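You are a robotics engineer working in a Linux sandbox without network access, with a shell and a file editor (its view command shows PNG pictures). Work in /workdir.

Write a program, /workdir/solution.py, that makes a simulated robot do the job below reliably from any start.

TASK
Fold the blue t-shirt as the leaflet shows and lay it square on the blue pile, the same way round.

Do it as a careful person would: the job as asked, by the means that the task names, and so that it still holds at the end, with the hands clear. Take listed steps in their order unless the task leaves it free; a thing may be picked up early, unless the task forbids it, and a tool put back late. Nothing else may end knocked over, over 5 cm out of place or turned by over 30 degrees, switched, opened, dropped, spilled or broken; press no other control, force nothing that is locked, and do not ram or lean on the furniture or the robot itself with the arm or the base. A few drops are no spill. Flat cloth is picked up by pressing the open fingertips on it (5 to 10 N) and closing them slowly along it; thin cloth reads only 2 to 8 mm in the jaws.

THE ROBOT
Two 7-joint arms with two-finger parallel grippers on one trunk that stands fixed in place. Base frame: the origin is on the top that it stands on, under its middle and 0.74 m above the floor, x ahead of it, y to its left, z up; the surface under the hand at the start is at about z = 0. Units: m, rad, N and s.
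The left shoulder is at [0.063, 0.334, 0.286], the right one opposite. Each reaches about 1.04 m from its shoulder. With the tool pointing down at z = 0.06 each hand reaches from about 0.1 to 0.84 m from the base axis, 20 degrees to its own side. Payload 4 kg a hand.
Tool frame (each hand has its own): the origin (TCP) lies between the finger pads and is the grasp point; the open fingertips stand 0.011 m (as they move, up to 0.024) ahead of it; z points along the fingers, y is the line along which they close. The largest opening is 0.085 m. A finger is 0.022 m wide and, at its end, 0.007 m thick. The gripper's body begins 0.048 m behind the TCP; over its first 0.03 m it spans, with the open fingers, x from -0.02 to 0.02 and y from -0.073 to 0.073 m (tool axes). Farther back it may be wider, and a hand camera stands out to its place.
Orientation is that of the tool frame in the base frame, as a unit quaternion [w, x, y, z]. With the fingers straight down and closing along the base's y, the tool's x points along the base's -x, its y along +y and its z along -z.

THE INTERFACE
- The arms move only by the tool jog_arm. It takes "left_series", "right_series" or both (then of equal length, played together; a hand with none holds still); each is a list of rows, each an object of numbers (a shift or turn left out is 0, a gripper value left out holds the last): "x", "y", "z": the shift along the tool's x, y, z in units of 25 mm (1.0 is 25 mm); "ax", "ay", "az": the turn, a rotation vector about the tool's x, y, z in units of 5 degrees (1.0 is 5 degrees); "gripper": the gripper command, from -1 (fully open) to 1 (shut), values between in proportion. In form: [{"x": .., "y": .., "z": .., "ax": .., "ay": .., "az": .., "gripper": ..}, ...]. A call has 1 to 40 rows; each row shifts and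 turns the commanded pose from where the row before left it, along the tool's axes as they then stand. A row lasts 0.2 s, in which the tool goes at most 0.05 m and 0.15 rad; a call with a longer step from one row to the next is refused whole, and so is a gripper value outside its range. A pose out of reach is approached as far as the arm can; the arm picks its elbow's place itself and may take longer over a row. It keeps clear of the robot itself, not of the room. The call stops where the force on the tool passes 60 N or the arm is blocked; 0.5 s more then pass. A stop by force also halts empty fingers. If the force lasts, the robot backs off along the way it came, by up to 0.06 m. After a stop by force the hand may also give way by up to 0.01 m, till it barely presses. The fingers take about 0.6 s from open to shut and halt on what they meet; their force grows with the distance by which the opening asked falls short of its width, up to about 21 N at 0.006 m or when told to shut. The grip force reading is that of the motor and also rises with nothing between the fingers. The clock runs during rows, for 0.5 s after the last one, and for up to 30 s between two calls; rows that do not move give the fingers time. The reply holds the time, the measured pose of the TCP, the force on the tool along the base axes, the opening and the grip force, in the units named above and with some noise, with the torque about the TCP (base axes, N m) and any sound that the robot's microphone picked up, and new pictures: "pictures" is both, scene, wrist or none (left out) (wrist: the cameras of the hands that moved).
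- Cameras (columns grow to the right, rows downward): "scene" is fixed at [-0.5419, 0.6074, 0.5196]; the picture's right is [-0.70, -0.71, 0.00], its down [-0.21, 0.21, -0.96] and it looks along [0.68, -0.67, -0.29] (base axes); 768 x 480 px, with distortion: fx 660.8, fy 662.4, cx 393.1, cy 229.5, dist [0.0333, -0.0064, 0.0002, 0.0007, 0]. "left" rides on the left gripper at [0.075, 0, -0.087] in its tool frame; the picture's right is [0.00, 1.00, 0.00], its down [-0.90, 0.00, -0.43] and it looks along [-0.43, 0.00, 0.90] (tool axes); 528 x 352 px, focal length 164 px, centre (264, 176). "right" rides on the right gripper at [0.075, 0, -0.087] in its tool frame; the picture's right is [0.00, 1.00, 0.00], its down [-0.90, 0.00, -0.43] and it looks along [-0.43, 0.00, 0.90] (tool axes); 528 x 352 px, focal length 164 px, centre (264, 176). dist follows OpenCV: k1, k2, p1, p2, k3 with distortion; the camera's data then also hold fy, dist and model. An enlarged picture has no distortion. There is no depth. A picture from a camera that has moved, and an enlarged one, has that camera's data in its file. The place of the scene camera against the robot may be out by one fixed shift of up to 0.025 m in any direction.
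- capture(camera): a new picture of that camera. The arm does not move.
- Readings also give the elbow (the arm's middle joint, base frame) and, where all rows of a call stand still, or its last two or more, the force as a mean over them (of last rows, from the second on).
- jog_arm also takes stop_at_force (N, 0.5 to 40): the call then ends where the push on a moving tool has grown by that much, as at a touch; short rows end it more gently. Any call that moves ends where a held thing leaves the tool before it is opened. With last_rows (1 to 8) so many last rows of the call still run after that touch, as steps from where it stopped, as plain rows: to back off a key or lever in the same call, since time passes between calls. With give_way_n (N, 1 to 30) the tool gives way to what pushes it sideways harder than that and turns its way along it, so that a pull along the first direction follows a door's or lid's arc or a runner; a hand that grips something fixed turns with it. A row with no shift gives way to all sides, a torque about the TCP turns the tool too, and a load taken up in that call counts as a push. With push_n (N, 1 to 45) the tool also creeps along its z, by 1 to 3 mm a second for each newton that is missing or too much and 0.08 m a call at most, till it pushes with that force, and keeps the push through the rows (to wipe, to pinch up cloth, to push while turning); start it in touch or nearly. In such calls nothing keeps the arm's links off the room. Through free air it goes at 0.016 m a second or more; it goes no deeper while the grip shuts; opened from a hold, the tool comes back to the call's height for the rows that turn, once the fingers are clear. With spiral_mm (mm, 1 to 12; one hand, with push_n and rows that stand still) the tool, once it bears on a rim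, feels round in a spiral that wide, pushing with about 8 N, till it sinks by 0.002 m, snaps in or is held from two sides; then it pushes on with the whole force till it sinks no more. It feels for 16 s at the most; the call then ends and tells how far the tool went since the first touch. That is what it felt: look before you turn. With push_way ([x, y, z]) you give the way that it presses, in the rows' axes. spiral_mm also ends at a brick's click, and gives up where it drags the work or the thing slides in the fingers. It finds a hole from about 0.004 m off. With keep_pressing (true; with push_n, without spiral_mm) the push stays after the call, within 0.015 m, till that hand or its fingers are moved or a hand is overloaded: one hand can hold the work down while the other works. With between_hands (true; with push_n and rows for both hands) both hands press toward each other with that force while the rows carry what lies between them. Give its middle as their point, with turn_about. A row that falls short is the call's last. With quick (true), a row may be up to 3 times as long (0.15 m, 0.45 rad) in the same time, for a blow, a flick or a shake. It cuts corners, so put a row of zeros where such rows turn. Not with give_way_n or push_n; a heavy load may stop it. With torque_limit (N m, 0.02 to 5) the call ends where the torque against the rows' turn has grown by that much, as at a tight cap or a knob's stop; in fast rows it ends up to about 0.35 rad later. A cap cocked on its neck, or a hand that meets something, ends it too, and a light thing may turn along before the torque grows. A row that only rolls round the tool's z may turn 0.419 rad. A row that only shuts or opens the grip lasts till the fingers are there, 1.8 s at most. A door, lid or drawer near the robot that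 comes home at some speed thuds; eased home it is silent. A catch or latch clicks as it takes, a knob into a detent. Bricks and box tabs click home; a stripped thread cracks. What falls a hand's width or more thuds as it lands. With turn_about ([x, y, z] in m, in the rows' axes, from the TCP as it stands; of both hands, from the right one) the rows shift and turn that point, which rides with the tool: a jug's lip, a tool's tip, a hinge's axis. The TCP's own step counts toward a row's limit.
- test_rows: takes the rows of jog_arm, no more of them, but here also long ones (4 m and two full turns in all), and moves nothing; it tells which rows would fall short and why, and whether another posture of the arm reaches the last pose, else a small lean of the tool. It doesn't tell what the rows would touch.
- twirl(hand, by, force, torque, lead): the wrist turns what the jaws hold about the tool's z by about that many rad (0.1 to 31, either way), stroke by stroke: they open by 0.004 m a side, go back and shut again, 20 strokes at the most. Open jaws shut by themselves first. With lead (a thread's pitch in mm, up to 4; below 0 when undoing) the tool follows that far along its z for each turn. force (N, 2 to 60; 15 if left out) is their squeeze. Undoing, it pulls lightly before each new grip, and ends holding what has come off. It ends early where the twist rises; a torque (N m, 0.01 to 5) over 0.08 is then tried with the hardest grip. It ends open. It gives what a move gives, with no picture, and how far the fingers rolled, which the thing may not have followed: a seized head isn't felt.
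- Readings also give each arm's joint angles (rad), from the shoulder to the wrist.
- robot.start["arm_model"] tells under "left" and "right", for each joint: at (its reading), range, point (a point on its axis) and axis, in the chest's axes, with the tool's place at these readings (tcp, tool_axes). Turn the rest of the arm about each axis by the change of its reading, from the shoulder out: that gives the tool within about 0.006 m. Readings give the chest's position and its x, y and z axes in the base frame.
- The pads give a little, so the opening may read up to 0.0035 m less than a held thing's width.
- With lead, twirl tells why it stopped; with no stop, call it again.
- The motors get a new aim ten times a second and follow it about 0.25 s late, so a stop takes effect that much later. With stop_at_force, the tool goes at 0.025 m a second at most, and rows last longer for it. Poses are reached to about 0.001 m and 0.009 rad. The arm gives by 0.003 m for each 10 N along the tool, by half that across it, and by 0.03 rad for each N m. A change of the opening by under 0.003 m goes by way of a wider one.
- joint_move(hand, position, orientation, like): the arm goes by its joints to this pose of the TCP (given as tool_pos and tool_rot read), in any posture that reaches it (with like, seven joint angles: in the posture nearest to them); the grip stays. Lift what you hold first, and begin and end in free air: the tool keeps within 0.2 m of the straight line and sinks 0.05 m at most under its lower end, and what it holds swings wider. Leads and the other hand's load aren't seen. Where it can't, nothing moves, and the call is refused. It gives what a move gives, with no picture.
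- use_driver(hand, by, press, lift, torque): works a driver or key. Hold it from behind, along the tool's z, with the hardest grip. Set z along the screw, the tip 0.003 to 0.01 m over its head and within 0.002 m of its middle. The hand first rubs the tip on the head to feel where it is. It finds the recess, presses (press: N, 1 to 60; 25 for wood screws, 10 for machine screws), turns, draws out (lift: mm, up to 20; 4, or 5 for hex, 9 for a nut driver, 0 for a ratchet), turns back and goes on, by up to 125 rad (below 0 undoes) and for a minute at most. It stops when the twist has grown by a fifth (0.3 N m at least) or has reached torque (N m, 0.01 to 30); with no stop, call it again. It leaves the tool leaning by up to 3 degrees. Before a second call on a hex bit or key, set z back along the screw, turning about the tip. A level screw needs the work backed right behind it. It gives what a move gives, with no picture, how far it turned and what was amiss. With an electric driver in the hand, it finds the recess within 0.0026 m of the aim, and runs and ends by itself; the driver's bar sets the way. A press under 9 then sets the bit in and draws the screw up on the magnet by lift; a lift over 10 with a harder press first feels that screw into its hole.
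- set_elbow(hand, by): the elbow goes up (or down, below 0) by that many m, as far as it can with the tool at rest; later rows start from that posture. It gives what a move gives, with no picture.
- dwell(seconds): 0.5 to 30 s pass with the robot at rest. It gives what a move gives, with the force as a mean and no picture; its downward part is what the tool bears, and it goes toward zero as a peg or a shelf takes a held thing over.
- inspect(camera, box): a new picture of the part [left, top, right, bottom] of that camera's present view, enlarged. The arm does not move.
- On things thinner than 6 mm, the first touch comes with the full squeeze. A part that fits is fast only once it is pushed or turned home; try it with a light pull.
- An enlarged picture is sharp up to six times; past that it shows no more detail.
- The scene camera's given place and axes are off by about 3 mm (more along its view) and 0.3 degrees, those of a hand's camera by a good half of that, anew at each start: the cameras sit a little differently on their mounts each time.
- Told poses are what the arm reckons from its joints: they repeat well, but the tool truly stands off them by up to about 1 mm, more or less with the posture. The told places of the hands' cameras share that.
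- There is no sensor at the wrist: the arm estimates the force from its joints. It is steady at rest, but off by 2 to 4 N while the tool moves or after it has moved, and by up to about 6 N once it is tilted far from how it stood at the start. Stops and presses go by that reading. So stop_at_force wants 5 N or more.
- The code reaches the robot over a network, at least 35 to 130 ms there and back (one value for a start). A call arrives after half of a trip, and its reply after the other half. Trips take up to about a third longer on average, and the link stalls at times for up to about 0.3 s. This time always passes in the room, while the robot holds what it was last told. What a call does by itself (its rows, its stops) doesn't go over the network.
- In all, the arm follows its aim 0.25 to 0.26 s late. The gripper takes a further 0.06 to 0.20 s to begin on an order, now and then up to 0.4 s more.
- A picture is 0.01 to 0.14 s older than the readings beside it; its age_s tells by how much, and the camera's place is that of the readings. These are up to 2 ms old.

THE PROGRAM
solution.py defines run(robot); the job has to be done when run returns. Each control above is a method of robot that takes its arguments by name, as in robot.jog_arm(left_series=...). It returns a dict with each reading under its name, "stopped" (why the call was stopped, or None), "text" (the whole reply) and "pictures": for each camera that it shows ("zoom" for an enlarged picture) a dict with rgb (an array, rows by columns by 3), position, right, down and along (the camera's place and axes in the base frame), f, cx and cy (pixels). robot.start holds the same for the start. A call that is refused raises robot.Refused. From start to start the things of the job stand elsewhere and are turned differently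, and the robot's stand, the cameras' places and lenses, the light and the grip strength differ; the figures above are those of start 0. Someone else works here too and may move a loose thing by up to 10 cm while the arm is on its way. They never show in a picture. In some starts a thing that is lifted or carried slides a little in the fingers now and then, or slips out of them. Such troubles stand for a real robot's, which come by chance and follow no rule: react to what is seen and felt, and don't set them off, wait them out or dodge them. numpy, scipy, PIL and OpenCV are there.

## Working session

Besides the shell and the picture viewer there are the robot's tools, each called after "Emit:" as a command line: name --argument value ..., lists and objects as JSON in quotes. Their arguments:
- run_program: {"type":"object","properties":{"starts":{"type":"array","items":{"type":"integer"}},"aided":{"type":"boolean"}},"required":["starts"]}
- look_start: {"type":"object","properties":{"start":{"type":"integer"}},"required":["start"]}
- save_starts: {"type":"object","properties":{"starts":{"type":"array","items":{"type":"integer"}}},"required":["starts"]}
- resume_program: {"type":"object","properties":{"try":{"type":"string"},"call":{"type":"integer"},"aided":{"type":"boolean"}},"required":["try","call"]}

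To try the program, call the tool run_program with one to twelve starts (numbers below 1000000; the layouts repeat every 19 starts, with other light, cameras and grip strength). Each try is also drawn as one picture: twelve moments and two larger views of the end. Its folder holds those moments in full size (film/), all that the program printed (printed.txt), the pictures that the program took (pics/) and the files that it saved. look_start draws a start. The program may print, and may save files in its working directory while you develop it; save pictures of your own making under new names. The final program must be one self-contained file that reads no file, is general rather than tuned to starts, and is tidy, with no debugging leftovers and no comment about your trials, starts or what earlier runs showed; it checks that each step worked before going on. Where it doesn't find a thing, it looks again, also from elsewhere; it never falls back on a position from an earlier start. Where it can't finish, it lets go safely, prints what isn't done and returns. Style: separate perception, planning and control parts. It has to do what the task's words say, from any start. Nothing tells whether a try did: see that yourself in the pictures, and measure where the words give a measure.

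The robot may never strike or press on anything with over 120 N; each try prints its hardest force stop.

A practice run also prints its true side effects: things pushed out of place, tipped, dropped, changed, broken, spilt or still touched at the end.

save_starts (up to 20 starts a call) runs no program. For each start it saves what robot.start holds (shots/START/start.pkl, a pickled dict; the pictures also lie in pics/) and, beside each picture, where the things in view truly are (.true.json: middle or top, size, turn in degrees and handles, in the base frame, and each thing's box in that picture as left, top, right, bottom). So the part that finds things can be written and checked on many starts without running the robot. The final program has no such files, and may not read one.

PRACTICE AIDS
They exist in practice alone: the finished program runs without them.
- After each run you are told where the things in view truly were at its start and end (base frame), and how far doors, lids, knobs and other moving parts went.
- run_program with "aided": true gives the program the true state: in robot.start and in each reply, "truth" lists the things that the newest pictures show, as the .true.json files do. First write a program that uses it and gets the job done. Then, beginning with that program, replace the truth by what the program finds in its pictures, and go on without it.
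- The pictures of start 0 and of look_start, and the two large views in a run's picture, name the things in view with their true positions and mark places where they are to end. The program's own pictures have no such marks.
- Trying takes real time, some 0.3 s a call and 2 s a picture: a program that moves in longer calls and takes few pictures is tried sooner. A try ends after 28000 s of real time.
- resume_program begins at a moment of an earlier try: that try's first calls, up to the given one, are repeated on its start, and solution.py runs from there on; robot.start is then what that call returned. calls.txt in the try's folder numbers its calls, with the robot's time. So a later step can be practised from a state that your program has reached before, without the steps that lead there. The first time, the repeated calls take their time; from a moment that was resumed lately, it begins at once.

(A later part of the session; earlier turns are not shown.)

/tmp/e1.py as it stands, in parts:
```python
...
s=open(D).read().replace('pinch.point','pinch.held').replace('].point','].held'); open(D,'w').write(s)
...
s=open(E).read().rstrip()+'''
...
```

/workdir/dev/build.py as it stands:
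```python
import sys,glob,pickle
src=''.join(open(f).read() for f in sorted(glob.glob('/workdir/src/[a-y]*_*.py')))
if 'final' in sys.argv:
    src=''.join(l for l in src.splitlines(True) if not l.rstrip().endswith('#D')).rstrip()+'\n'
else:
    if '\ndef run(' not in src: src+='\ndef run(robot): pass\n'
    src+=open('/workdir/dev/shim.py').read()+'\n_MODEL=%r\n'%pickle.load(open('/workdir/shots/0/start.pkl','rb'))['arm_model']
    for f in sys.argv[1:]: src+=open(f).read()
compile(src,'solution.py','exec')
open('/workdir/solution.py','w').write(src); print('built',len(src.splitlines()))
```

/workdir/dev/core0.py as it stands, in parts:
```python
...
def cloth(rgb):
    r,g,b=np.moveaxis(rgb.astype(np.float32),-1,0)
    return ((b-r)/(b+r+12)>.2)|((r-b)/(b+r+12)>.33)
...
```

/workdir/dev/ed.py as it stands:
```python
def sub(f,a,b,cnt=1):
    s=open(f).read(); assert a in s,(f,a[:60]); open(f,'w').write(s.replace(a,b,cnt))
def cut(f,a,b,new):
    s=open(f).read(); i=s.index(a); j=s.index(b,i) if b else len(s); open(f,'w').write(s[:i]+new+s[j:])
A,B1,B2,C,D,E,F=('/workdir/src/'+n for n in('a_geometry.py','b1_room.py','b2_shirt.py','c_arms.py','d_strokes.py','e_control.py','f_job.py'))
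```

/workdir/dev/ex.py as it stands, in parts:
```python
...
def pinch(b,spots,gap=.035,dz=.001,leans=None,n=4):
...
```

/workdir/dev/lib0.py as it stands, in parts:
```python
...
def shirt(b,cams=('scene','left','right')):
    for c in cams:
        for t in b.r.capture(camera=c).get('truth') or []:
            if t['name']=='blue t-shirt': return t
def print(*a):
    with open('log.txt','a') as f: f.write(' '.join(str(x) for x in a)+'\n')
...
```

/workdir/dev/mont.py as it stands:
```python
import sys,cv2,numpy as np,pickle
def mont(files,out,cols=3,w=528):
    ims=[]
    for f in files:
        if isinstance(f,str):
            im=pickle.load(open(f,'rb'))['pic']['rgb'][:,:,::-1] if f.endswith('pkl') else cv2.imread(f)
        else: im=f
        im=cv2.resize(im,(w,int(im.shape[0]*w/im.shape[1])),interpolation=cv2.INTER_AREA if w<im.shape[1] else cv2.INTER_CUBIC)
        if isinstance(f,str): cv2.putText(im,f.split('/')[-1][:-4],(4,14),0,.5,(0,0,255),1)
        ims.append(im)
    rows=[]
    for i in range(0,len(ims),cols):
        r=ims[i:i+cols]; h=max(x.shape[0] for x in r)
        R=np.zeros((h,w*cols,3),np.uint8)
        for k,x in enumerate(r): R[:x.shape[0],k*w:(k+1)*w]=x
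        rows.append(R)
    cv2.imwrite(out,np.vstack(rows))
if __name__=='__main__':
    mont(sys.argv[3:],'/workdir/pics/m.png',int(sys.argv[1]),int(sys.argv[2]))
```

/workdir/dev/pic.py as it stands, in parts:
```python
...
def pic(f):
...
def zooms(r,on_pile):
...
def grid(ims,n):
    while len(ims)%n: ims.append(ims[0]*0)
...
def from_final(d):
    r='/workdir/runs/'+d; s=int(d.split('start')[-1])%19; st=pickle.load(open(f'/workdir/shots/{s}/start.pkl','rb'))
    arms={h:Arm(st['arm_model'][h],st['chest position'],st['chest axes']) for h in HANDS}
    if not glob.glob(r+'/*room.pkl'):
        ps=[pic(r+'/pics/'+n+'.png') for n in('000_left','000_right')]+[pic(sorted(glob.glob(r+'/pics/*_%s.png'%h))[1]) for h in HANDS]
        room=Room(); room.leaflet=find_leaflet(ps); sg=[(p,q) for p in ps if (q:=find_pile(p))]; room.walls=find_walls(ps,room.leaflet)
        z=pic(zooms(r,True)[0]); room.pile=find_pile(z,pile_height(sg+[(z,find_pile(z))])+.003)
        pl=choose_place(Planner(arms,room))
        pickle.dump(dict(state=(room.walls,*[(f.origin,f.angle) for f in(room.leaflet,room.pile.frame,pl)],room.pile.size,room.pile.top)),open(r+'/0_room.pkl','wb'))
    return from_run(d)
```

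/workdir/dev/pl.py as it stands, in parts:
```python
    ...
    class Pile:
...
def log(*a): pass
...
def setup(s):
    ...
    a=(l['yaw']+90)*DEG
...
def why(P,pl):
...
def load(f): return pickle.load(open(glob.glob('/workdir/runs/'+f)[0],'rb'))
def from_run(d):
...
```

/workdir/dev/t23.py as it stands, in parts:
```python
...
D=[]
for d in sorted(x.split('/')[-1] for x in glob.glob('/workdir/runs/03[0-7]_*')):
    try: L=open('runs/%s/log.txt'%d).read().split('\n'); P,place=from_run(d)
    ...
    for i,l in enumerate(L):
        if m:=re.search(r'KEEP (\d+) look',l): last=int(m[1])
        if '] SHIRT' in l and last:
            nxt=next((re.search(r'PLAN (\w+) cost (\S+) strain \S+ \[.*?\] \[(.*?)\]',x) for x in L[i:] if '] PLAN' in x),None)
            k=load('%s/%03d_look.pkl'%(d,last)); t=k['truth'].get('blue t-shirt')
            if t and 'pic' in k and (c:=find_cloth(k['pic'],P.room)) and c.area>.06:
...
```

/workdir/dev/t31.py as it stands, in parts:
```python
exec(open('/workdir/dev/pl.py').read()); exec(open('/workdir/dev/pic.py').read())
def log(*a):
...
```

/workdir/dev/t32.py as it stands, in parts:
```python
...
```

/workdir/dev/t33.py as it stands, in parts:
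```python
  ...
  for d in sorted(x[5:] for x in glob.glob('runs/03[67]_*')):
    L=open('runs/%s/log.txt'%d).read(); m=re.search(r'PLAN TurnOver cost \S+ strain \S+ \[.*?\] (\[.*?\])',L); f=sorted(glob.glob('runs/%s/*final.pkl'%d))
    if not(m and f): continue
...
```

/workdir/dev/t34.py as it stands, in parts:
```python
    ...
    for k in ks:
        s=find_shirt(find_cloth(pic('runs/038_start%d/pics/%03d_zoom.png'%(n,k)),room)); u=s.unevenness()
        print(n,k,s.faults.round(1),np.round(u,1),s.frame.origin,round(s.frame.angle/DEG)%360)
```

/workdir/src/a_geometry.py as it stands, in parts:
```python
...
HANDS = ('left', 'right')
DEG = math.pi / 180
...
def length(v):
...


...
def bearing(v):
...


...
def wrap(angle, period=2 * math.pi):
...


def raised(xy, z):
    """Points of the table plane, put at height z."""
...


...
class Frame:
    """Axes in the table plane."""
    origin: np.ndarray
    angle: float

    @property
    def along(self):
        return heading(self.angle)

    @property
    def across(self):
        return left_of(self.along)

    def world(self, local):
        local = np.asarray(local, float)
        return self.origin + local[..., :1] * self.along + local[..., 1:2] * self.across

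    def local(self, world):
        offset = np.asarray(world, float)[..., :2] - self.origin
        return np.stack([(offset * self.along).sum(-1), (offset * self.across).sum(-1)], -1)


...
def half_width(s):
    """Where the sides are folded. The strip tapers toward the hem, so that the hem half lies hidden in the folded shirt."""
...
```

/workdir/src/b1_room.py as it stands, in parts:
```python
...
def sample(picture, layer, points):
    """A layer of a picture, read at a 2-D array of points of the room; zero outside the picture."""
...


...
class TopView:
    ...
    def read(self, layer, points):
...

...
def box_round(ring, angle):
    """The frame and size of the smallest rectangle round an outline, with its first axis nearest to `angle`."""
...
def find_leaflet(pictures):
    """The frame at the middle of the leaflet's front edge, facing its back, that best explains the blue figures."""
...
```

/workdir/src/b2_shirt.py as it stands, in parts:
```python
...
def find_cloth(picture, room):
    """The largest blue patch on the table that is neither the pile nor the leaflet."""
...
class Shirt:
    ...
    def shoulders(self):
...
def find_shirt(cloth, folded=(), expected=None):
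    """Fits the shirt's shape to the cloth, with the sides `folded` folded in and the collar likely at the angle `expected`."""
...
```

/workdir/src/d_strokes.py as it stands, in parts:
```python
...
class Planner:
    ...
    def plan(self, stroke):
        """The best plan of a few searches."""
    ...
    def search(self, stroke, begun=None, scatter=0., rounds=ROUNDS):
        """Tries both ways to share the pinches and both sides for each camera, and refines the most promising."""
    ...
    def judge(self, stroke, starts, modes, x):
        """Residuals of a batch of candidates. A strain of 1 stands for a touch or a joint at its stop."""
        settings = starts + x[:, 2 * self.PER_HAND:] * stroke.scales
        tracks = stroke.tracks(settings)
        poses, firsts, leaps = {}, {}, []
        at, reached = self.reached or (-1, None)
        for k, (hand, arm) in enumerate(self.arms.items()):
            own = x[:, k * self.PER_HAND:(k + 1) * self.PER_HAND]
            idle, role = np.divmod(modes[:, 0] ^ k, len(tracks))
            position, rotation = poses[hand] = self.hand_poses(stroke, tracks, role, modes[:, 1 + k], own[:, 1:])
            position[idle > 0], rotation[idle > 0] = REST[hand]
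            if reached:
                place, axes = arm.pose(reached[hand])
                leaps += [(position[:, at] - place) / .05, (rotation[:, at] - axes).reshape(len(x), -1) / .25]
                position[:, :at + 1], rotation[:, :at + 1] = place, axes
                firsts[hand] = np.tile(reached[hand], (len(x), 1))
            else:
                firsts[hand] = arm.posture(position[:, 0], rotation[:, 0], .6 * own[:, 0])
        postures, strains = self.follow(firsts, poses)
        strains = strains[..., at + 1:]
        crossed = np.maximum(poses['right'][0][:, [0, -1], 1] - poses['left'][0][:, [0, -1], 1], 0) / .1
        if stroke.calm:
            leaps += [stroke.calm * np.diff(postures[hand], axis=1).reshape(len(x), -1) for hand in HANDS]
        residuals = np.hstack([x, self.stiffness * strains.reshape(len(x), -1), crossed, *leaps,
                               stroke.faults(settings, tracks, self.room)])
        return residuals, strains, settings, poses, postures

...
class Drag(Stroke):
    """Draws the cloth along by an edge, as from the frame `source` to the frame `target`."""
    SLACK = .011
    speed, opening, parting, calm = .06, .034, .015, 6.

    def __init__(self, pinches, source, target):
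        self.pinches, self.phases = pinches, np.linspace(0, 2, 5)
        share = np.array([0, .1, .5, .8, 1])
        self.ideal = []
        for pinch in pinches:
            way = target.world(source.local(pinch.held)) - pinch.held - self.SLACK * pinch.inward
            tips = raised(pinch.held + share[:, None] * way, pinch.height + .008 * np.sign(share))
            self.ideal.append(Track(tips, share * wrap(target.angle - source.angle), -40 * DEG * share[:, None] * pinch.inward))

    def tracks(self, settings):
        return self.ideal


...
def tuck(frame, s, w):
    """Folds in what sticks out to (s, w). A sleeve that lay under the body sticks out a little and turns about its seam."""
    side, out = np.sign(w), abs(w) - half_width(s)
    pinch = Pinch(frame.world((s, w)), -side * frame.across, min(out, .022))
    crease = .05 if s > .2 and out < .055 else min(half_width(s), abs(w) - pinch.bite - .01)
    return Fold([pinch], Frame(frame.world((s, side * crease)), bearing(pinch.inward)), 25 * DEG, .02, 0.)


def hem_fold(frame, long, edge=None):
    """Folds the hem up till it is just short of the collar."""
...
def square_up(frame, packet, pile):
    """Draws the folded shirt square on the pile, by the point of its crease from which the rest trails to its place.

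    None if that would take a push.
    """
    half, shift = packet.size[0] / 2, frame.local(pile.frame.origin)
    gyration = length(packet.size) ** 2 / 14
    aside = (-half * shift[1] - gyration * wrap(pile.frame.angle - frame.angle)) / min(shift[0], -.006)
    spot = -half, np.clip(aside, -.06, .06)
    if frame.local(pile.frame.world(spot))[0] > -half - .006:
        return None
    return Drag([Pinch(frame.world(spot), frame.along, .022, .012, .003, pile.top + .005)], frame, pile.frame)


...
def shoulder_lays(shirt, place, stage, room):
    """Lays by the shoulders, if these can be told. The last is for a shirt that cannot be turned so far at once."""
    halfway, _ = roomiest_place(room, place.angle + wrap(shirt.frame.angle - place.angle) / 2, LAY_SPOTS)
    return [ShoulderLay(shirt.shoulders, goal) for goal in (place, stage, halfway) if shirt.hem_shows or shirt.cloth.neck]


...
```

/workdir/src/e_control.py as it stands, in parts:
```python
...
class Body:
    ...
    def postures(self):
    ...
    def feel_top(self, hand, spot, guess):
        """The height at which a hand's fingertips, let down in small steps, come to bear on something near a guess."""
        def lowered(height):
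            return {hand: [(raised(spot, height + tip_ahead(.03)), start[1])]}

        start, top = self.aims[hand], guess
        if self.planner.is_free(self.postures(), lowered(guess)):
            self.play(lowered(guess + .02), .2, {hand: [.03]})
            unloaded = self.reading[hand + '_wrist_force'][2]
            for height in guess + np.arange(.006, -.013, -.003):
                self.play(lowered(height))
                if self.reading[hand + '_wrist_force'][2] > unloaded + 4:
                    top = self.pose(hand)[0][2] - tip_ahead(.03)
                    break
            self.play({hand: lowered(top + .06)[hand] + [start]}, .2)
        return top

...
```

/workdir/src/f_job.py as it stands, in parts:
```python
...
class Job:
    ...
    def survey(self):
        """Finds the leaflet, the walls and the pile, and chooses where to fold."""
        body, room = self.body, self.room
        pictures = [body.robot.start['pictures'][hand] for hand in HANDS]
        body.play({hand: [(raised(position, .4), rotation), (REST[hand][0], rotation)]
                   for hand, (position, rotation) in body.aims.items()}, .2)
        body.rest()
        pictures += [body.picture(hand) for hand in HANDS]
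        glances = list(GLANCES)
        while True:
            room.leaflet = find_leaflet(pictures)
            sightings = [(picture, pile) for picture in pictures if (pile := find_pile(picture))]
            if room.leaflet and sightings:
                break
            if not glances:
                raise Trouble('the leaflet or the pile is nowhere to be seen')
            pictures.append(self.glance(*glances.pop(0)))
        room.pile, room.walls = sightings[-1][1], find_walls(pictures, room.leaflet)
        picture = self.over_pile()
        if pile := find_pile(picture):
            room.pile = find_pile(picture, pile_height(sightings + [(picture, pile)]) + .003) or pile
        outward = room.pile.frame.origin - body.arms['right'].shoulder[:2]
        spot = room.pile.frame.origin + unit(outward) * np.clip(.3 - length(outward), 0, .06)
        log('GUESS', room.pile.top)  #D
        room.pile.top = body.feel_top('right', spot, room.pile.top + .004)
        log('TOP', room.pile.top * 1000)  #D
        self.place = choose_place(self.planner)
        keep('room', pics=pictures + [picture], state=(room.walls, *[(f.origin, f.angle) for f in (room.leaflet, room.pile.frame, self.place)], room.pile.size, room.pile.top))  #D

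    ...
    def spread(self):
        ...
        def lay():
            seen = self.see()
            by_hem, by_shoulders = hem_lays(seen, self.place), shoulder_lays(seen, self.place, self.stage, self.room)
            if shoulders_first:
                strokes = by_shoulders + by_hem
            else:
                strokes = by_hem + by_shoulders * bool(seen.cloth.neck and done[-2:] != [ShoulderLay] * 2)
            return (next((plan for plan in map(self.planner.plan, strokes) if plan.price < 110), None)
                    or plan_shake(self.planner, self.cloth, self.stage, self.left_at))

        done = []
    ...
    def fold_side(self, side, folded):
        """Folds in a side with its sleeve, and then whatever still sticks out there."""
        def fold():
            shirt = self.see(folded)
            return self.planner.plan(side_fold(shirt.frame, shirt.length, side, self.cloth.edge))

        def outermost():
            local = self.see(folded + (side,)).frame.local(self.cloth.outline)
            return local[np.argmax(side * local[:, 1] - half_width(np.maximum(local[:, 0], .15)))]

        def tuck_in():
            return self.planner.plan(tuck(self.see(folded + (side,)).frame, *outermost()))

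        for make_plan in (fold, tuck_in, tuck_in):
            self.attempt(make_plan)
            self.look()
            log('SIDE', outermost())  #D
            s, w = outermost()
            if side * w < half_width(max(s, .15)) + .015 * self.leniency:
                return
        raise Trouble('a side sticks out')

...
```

```bash
cd /workdir && python - <<'E'
exec(open('/workdir/dev/ed.py').read())
sub(D,'speed, opening, parting, calm = .06, .034, .015, 6.','speed, opening, parting, calm = .06, .036, .015, 4.')
sub(D,'np.diff(postures[hand], axis=1)','np.diff(postures[hand][:, 1:-2], axis=1)')
sub(D,'pinch.height + .008 * np.sign(share))','pinch.height + .01 * np.sign(share))')
sub(D,'-40 * DEG * share[:, None] * pinch.inward','-35 * DEG * share[:, None] * pinch.inward')
sub(D,'.022, .012, .003, pile.top + .005)]','.024, .012, .003, pile.top + .007)]')
sub(E,'np.arange(.006, -.013, -.003)','np.arange(.006, -.014, -.003)')
sub(F,"spot, room.pile.top + .004)","spot, room.pile.top)")
sub('/workdir/dev/pic.py',"room.leaflet=find_leaflet(ps);","room.leaflet=find_leaflet(ps) or setup(s)[2].leaflet;")
E
cat > dev/t35.py <<'E'
exec(open('/workdir/dev/pl.py').read()); exec(open('/workdir/dev/pic.py').read())
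def choose_place(P): return Frame(np.zeros(2),260*DEG)
for n,k in((236,163),(246,189),(241,177),(231,192),(228,109)):
    d='038_start%d'%n; P,place=from_final(d); c=find_cloth(pic('runs/%s/pics/%03d_zoom.png'%(d,k)),P.room); s=find_shirt(c,(1,-1),box_round(c.outline,260*DEG)[0].angle)
    pl=P.plan(hem_fold(s.frame,s.length,c.edge)); F=s.frame; print(n,'%.0f'%pl.price,why(P,pl))
    for h in HANDS:
        print('  ',h,[(np.degrees(np.arcsin(-R[:2,2]@np.array([F.along,F.across]).T)).round().tolist(),round(wrap(bearing(R[:,0])-F.angle)/DEG)) for p,R in [pl.poses[h][i] for i in(1,5,-3)]])
E
python dev/t35.py > /tmp/a.txt & python dev/t31.py 038_start258:133:135:155 038_start231:214:216:236| grep -A2 Drag; wait; cat /tmp/a.txt
```

```text
Drag 18 [1 1 0] [] r:q4 0.07@1
   right 1 [-0.048  0.004] z 0.065 lean [-4. -6.] cam -87
   right -3 [-0.098  0.015] z 0.075 lean [-25.  -9.] cam -89
--
Drag 10 [1 1 0] [] 
   right 1 [-0.061 -0.026] z 0.068 lean [-4. -2.] cam -88
   right -3 [-0.097 -0.028] z 0.078 lean [-27.  -7.] cam -90
236 48 l:trunk19@10 l:wall019@1 l:q4 0.07@1 r:wall018@0 r:q4 0.08@8 arms18@1
   left [([1.0, 8.0], -94), ([6.0, 1.0], -93), ([9.0, 24.0], -92)]
   right [([3.0, 12.0], 68), ([19.0, 8.0], 70), ([39.0, 14.0], 76)]
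246 13 l:wall018@0 l:leaf19@9 l:q4 0.07@1 l:far0.982@11 arms20@1
   left [([-3.0, 1.0], 86), ([15.0, 2.0], 86), ([15.0, -9.0], 87)]
   right [([-5.0, -6.0], -91), ([22.0, -2.0], -92), ([34.0, -1.0], -92)]
241 16 l:wall018@1 l:far0.983@11 r:q4 0.08@8 arms19@9
   left [([-5.0, -7.0], 87), ([13.0, 7.0], 87), ([8.0, -10.0], 85)]
   right [([-5.0, -13.0], -89), ([27.0, 6.0], -88), ([40.0, 9.0], -86)]
231 40 l:trunk20@9 l:q4 0.08@1 r:wall019@0 r:q4 0.08@9 arms18@1
   left [([-14.0, -20.0], -112), ([7.0, -4.0], -114), ([7.0, 15.0], -119)]
   right [([-4.0, 2.0], -86), ([24.0, 14.0], -84), ([21.0, 28.0], -79)]
228 12 l:q4 0.08@1 r:leaf19@9 r:far0.983@0 arms18@1
   left [([-5.0, 1.0], -91), ([18.0, -3.0], -91), ([27.0, -6.0], -93)]
   right [([-4.0, 7.0], 86), ([20.0, 4.0], 87), ([11.0, -7.0], 84)]
```

```bash
cd /workdir && python dev/t32.py 038_start258:133:135:155 | head -12; sed -i 's/calm = .06, .036, .015, 4./calm = .06, .036, .015, 6./' src/d_strokes.py;  python dev/t32.py 038_start258:133:135:155 | head -12; python dev/t31.py 038_start258:133:135:155 | tail -3; grep "^(159\|^(161" runs/036_start239/q.txt
```

```text
over [-1.462 -0.364  0.005  2.061  0.002  1.444  0.005]
[[ 2.615 -0.104 -1.668  2.227 -0.195  1.021  0.293]
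 [ 2.042 -0.444 -2.114  2.466 -0.709  0.691  0.892]
 [ 2.025 -0.444 -2.081  2.422 -0.643  0.772  0.859]
 [ 1.613 -0.514 -2.169  2.377 -0.69   0.948  1.19 ]
 [ 1.408 -0.562 -2.201  2.357 -0.704  1.027  1.36 ]
 [ 1.315 -0.585 -2.21   2.346 -0.705  1.058  1.431]
 [ 1.295 -0.52  -2.142  2.245 -0.576  1.176  1.366]
 [ 1.332 -0.411 -2.07   2.086 -0.443  1.369  1.235]]
[-3.054 -2.199 -3.054  0.035 -3.054 -2.042 -3.054] [3.054 2.199 3.054 2.531 3.054 2.042 3.054]
right [ 1.467 -0.533 -1.094  2.094 -0.366  1.396  0.579]
[[-0.024  0.047  0.073  0.045 -0.03  -0.128 -0.22  -0.278 -0.283]
over [-1.462 -0.364  0.005  2.061  0.002  1.444  0.005]
[[ 2.63  -0.111 -1.651  2.227 -0.201  1.023  0.308]
 [ 2.045 -0.444 -2.114  2.465 -0.707  0.69   0.895]
 [ 2.106 -0.446 -2.058  2.422 -0.616  0.748  0.796]
 [ 1.757 -0.477 -2.134  2.396 -0.656  0.87   1.084]
 [ 1.587 -0.497 -2.151  2.393 -0.676  0.916  1.224]
 [ 1.537 -0.502 -2.143  2.394 -0.675  0.921  1.255]
 [ 1.553 -0.419 -2.053  2.302 -0.524  1.041  1.167]
 [ 1.666 -0.28  -1.949  2.142 -0.359  1.24   0.981]]
[-3.054 -2.199 -3.054  0.035 -3.054 -2.042 -3.054] [3.054 2.199 3.054 2.531 3.054 2.042 3.054]
right [ 1.473 -0.533 -1.091  2.093 -0.365  1.396  0.583]
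[[-0.024  0.047  0.073  0.045 -0.03  -0.128 -0.22  -0.278 -0.283]
Drag 24 [1 1 0] [] r:q4 0.07@1
   right 1 [-0.048  0.004] z 0.065 lean [-4. -6.] cam -86
   right -3 [-0.098  0.015] z 0.075 lean [-16.  -9.] cam -90
(159, [[0.958, 0.401, -0.003, 0.791, 0.0, 1.95, -0.96], [-1.859, 0.295, 0.138, 2.436, -0.258, 0.452, 0.466]])
(161, [[0.958, 0.401, -0.003, 0.791, 0.0, 1.951, -0.96], [-2.574, 0.6, 0.023, 2.234, -0.578, 0.948, 1.21]])
```

```bash
cd /workdir && sed -i 's/calm = .06, .036, .015, 6./calm = .06, .036, .015, 4.5/; s/np.diff(postures\[hand\]\[:, 1:-2\], axis=1)/np.diff(postures[hand], axis=1)/' src/d_strokes.py; cat > dev/t36.py <<'E'
exec(open('/workdir/dev/pl.py').read())
for d in sys.argv[1:]:
  P,place=from_run(d); pile=P.room.pile; pile.top=.057; packet=Pile(None,np.array([.22,.19]),0)
  for off in((.04,-.006,3),(.03,.012,-4),(.04,.015,6),(.02,-.012,0)):
    fr=Frame(pile.frame.world(off[:2]),pile.frame.angle+off[2]*DEG); pl=P.plan(square_up(fr,packet,pile)); h,=pl.pinches; q=pl.postures[h]
    print(d[-3:],off,h,'%.0f'%pl.price,'w %.3f'%pile.frame.local(pl.pinches[h].held)[1],q[1].round(2),'move %.2f'%np.abs(np.diff(q,axis=0)).max(),[np.degrees(np.arcsin(-R[:2,2]@np.array([pile.frame.along,pile.frame.across]).T)).round().tolist() for p,R in(pl.poses[h][1],pl.poses[h][-3])])
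E
python dev/t36.py 038_start258 036_start239 >/tmp/a.txt & python dev/t36.py 038_start231 037_start124; wait; cat /tmp/a.txt
```

```text
231 (0.04, -0.006, 3) right 22 w 0.004 [-1.92  0.37 -0.09  2.32 -0.04  0.63  0.17] move 0.46 [[-4.0, -10.0], [-25.0, -11.0]]
231 (0.03, 0.012, -4) right 21 w -0.021 [-1.98  0.4  -0.11  2.25 -0.04  0.66  0.09] move 0.44 [[-5.0, -9.0], [-25.0, -7.0]]
231 (0.04, 0.015, 6) right 20 w -0.038 [-1.87  0.42 -0.09  2.22 -0.03  0.67  0.18] move 0.43 [[-4.0, -9.0], [-25.0, -9.0]]
231 (0.02, -0.012, 0) right 25 w 0.048 [-2.03  0.33 -0.09  2.42 -0.02  0.6   0.2 ] move 0.50 [[-5.0, -11.0], [-26.0, -11.0]]
124 (0.04, -0.006, 3) right 23 w 0.004 [-1.86  0.39 -0.08  2.28 -0.09  0.66  0.03] move 0.45 [[-4.0, -11.0], [-24.0, -13.0]]
124 (0.03, 0.012, -4) right 22 w -0.021 [-1.95  0.42 -0.12  2.23 -0.08  0.67 -0.05] move 0.43 [[-5.0, -10.0], [-24.0, -9.0]]
124 (0.04, 0.015, 6) right 20 w -0.038 [-1.84  0.43 -0.08  2.18 -0.07  0.68  0.05] move 0.42 [[-4.0, -9.0], [-24.0, -11.0]]
124 (0.02, -0.012, 0) right 26 w 0.048 [-1.96  0.35 -0.1   2.39 -0.09  0.63  0.04] move 0.48 [[-5.0, -13.0], [-25.0, -14.0]]
258 (0.04, -0.006, 3) right 26 w 0.004 [-1.9   0.36 -0.11  2.37 -0.09  0.63  0.01] move 0.47 [[-4.0, -13.0], [-24.0, -14.0]]
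258 (0.03, 0.012, -4) right 24 w -0.021 [-1.98  0.38 -0.12  2.31 -0.09  0.65 -0.04] move 0.46 [[-6.0, -12.0], [-24.0, -10.0]]
258 (0.04, 0.015, 6) right 22 w -0.038 [-1.86  0.4  -0.09  2.27 -0.08  0.66  0.03] move 0.44 [[-4.0, -11.0], [-24.0, -12.0]]
258 (0.02, -0.012, 0) right 29 w 0.048 [-2.01  0.34 -0.13  2.45 -0.08  0.63  0.03] move 0.51 [[-5.0, -16.0], [-25.0, -15.0]]
239 (0.04, -0.006, 3) right 26 w 0.004 [-1.91  0.36 -0.11  2.37 -0.09  0.63  0.01] move 0.48 [[-4.0, -13.0], [-24.0, -14.0]]
239 (0.03, 0.012, -4) right 24 w -0.021 [-1.99  0.38 -0.12  2.31 -0.09  0.65 -0.03] move 0.46 [[-6.0, -12.0], [-24.0, -10.0]]
239 (0.04, 0.015, 6) right 22 w -0.038 [-1.87  0.4  -0.09  2.27 -0.07  0.66  0.04] move 0.44 [[-4.0, -11.0], [-24.0, -12.0]]
239 (0.02, -0.012, 0) right 29 w 0.048 [-2.02  0.34 -0.13  2.45 -0.08  0.63  0.03] move 0.51 [[-5.0, -16.0], [-25.0, -15.0]]
```

```bash
cd /workdir && cat > dev/t37.py <<'E'
exec(open('/workdir/dev/pl.py').read()); exec(open('/workdir/dev/pic.py').read())
import re
ims=[];px=300
def add(p,room,name):
    c=find_cloth(p,room); F,size=box_round(c.outline,260*DEG); R=.24; g=np.linspace(R,-R,px)
    im=np.clip(sample(p,p['rgb'],raised(F.world(np.stack(np.meshgrid(g,g,indexing='ij'),-1)),.005))*1.3,0,255).astype(np.uint8); cv2.putText(im,name,(3,14),0,.5,(255,0,0),1); ims.append(im)
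ex=[]
for d in sorted(x[5:] for x in glob.glob('runs/03[0-7]_*')):
    try: L=open('runs/%s/log.txt'%d).read().split('\n'); P,_=from_run(d)
    except Exception: continue
    pend=False
    for l in L:
        if m:=re.search(r'KEEP (\d+) look',l): last=int(m[1])
        if m:=re.search(r'SIDE (\[.*\])',l):
            s,w=eval(m[1]); o=abs(w)-.084-.043*max(s,.15); ex.append(round(o*1000))
            if o>.015 or pend: add(load('%s/%03d_look.pkl'%(d,last))['pic'],P.room,'%s %.2f %.3f'%(d.replace('start',''),s,w))
            pend=o>.015
st,arms,room=setup(10)
for k in(379,397,411): add(pic('runs/038_start238/pics/%d_zoom.png'%k),room,'238/%d'%k)
print(sorted(ex)); grid(ims,6)
E
python dev/t37.py
```

```text
[-9, -7, -5, -5, -5, -5, -5, -4, -4, -3, -3, -3, -3, -3, -3, -2, -2, -2, -2, -2, -2, -2, -2, -1, -1, -1, -1, 0, 0, 0, 0, 0, 1, 1, 1, 1, 1, 1, 2, 2, 2, 3, 3, 3, 3, 3, 3, 3, 3, 4, 4, 4, 4, 4, 5, 5, 5, 5, 5, 6, 6, 6, 6, 7, 8, 8, 8, 9, 9, 11, 13, 14, 18, 21, 25, 26]
```

View /workdir/pics/m.png

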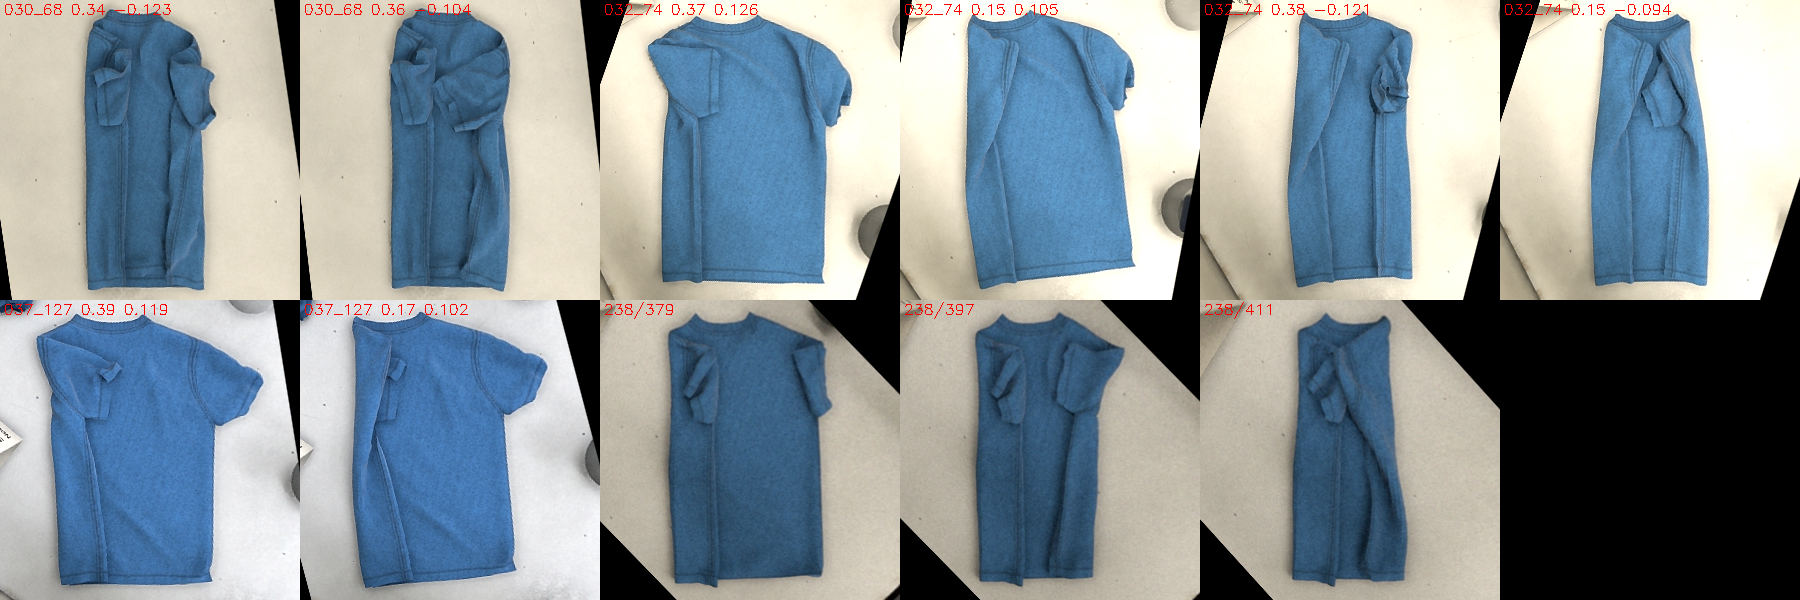

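```bash
cd /workdir && python - <<'E'
exec(open('/workdir/dev/ed.py').read())
sub(D,'crease = .05 if s > .2 and out < .055 else min(half_width(s), abs(w) - pinch.bite - .01)','crease = .05 if .2 < s < .35 and out < .055 else min(half_width(s) - .014, abs(w) - pinch.bite - .01)')
sub(F,'half_width(max(s, .15)) + .015 * self.leniency','half_width(max(s, .15)) + .017 * self.leniency')
E
sed -i 's/^CAP = .*/CAP = 6000/' dev/shim.py; cat dev/fake.py | head -60; python dev/build.py && (time timeout 500 python dev/fake.py 025_start53 2>&1 | tail -25 | cut -c1-200)
```

```text
# runs the Job against a kinematic stand-in, with recorded pictures, to catch coding errors
exec(open('/workdir/dev/pl.py').read())
def log(*a):
    if a[0].isupper(): print(*[np.round(x,3).tolist() if isinstance(x,(float,np.ndarray)) else x for x in a][:3 if a[0]=='PLAN' else 9])
class R:
    class Refused(Exception): pass
    def __init__(s,d):
        s.start=pickle.load(open(f"/workdir/shots/{int(d.split('start')[1])%19}/start.pkl",'rb')); st=s.start
        s.arms={h:Arm(st['arm_model'][h],st['chest position'],st['chest axes']) for h in HANDS}; s.q={h:np.array(st[h+'_joint angles']) for h in HANDS}; s.g=dict(left=.085,right=.085)
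    def rep(s):
        r=dict(stopped=None,text='',clock=0)
        for h in HANDS:
            p,Ro=s.arms[h].pose(s.q[h]); r.update({h+'_tool_pos':p,h+'_tool_rot':np.roll(Rotation.from_matrix(Ro).as_quat(),1),h+'_finger_gap':max(s.g[h],.005),h+'_joint angles':s.q[h],h+'_wrist_force':[0,0,0]})
        return r
    def jog_arm(s,**k):
        for h in HANDS:
            p,Ro=s.arms[h].pose(s.q[h])
            for r in k.get(h+'_series',[]):
                d=np.array([r['x'],r['y'],r['z']])*.025; a=np.array([r['ax'],r['ay'],r['az']])*5*DEG; assert length(d)<=.05 and length(a)<=.15
                p=p+Ro@d; Ro=Ro@turn(a)
                for _ in range(3): s.q[h]=s.arms[h].step(s.q[h][None],p[None],Ro[None])[0]
                if 'gripper' in r: s.g[h]=(1-r['gripper'])*.0425
        return s.rep()
    def joint_move(s,hand,like,**k): s.q[hand]=np.array(like); return s.rep()
    def capture(s,camera,box=None): return dict(pictures={camera:s.start['pictures'][camera]})
    inspect=capture
d=sys.argv[1]; r=R(d); job=Job(r); P,job.place=from_run(d); job.room.__dict__.update(P.room.__dict__)
looks=iter(sorted(glob.glob(f'/workdir/runs/{d}/*look.pkl'))) if len(sys.argv)<3 else iter([f'/workdir/runs/{d}/{int(n):03d}_look.pkl' for n in sys.argv[2:]])
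import traceback as _tb
def look(): job.body.rest(); job.cloth=find_cloth(pickle.load(open(next(looks),'rb'))['pic'],job.room)
job.look=look; job.survey=lambda:None; edge_shift=lambda *a:0.
op=job.over_pile
fin=iter([load(d+'/*room.pkl')['pics'][-1]]+[load(f)['pics'][0] for f in('029_start53/007_final.pkl','029_start53/010_final.pkl','028_start53/007_final.pkl','031_start53/006_final.pkl')])
def over(): op(); return next(fin)
job.over_pile=over
job.do(); job.over_pile=lambda:load('028_start53/007_final.pkl')['pics'][0]; job.take_back(); job.handler.let_go()
built 2065
GRIP [0.005, 0.005]
SIDE [0.062, 0.084]
PLAN Fold cost 2.0 strain 0.02
GRIP [0.005, 0.005]
SIDE [0.153, -0.092]
STRIP 0.43 [0.01, 0.004, -0.004, -0.009, -0.008]
PLAN Fold cost 11.8 strain 0.06
GRIP [0.005, 0.005]
PILE [0.0, 0.0] 0.0 [0.214, 0.176]
PACKET [0.217, 0.201] unfilled 0.115
PLAN TurnOver cost 6.6 strain 0.05
GRIP [0.005, 0.005]
ONPILE [0.04, 0.008] 5 beyond [[0.026, 0.02], [-0.004, 0.005]] sun 1.154
PLAN Drag cost 13.1 strain 0.08
GRIP [0.005]
ONPILE [0.009, 0.007] 10 beyond [[0.018, 0.019], [0.008, 0.005]] sun 1.144
PLAN Drag cost 11.1 strain 0.08
GRIP [0.005]
ONPILE [0.017, -0.002] 1 beyond [[0.012, 0.006], [-0.003, 0.014]] sun 1.25
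PLAN Drag cost 13.4 strain 0.08
GRIP [0.005]
ONPILE [0.005, 0.004] 1 beyond [[0.014, 0.017], [0.007, 0.013]] sun 1.216
ONPILE [0.017, -0.002] 1 beyond [[0.012, 0.006], [-0.003, 0.014]] sun 1.25
PLAN Shake cost 33.6 strain 0.31
GRIP [0.005, 0.005]
real	0m45.008s
user	0m44.647s
sys	0m0.580s
```

```bash
cd /workdir && python - <<'E'
exec(open('/workdir/dev/ed.py').read())
sub(B2,'''    @property
    def hem_shows(self):''','''    @property
    def shoulders_show(self):
        """Whether the neckline can be told, and the shoulders beside it lie open."""
        return bool(self.cloth.neck and length(self.shoulders[0][0] - self.shoulders[1][0]) > .225)

    @property
    def hem_shows(self):''')
sub(D,'if shirt.hem_shows or shirt.cloth.neck]','if shirt.hem_shows or shirt.shoulders_show]')
sub(F,'''            if shoulders_first:
                strokes = by_shoulders + by_hem
            else:
                strokes = by_hem + by_shoulders * bool(seen.cloth.neck and done[-2:] != [ShoulderLay] * 2)
''','''            if shoulders_first:
                strokes = by_shoulders + by_hem
            elif seen.shoulders_show and done[-2:] != [ShoulderLay] * 2:
                strokes = by_hem + by_shoulders
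            else:
                strokes = by_hem
''')
exec(open('/workdir/dev/pl.py').read()); exec(open('/workdir/dev/pic.py').read())
for n in (238,244):
    st,arms,room=setup(n%19); o=[]
    for f in zooms('runs/038_start%d'%n,False):
        s=find_shirt(find_cloth(pic(f),room)); o.append(f[-12:-9]+'N'*bool(s.cloth.neck)+'S'*s.shoulders_show+'H'*bool(s.hem_shows))
    print(n,*o)
E
python dev/build.py; cp -r src bak/src_040
```

```text
238 013 049NS 077NSH 106H 132NS 157NS 183NSH 208NS 231NS 257NS 283NS 287NS 309NS 334H 359NSH 379H 397 411 415 440H 467NSH 490NSH 508NSH 533H
244 017 046H 072NSH 096H 122NSH 142H 162 167 189H 215H 236H 259NSH 278H 296 314
built 2072
```

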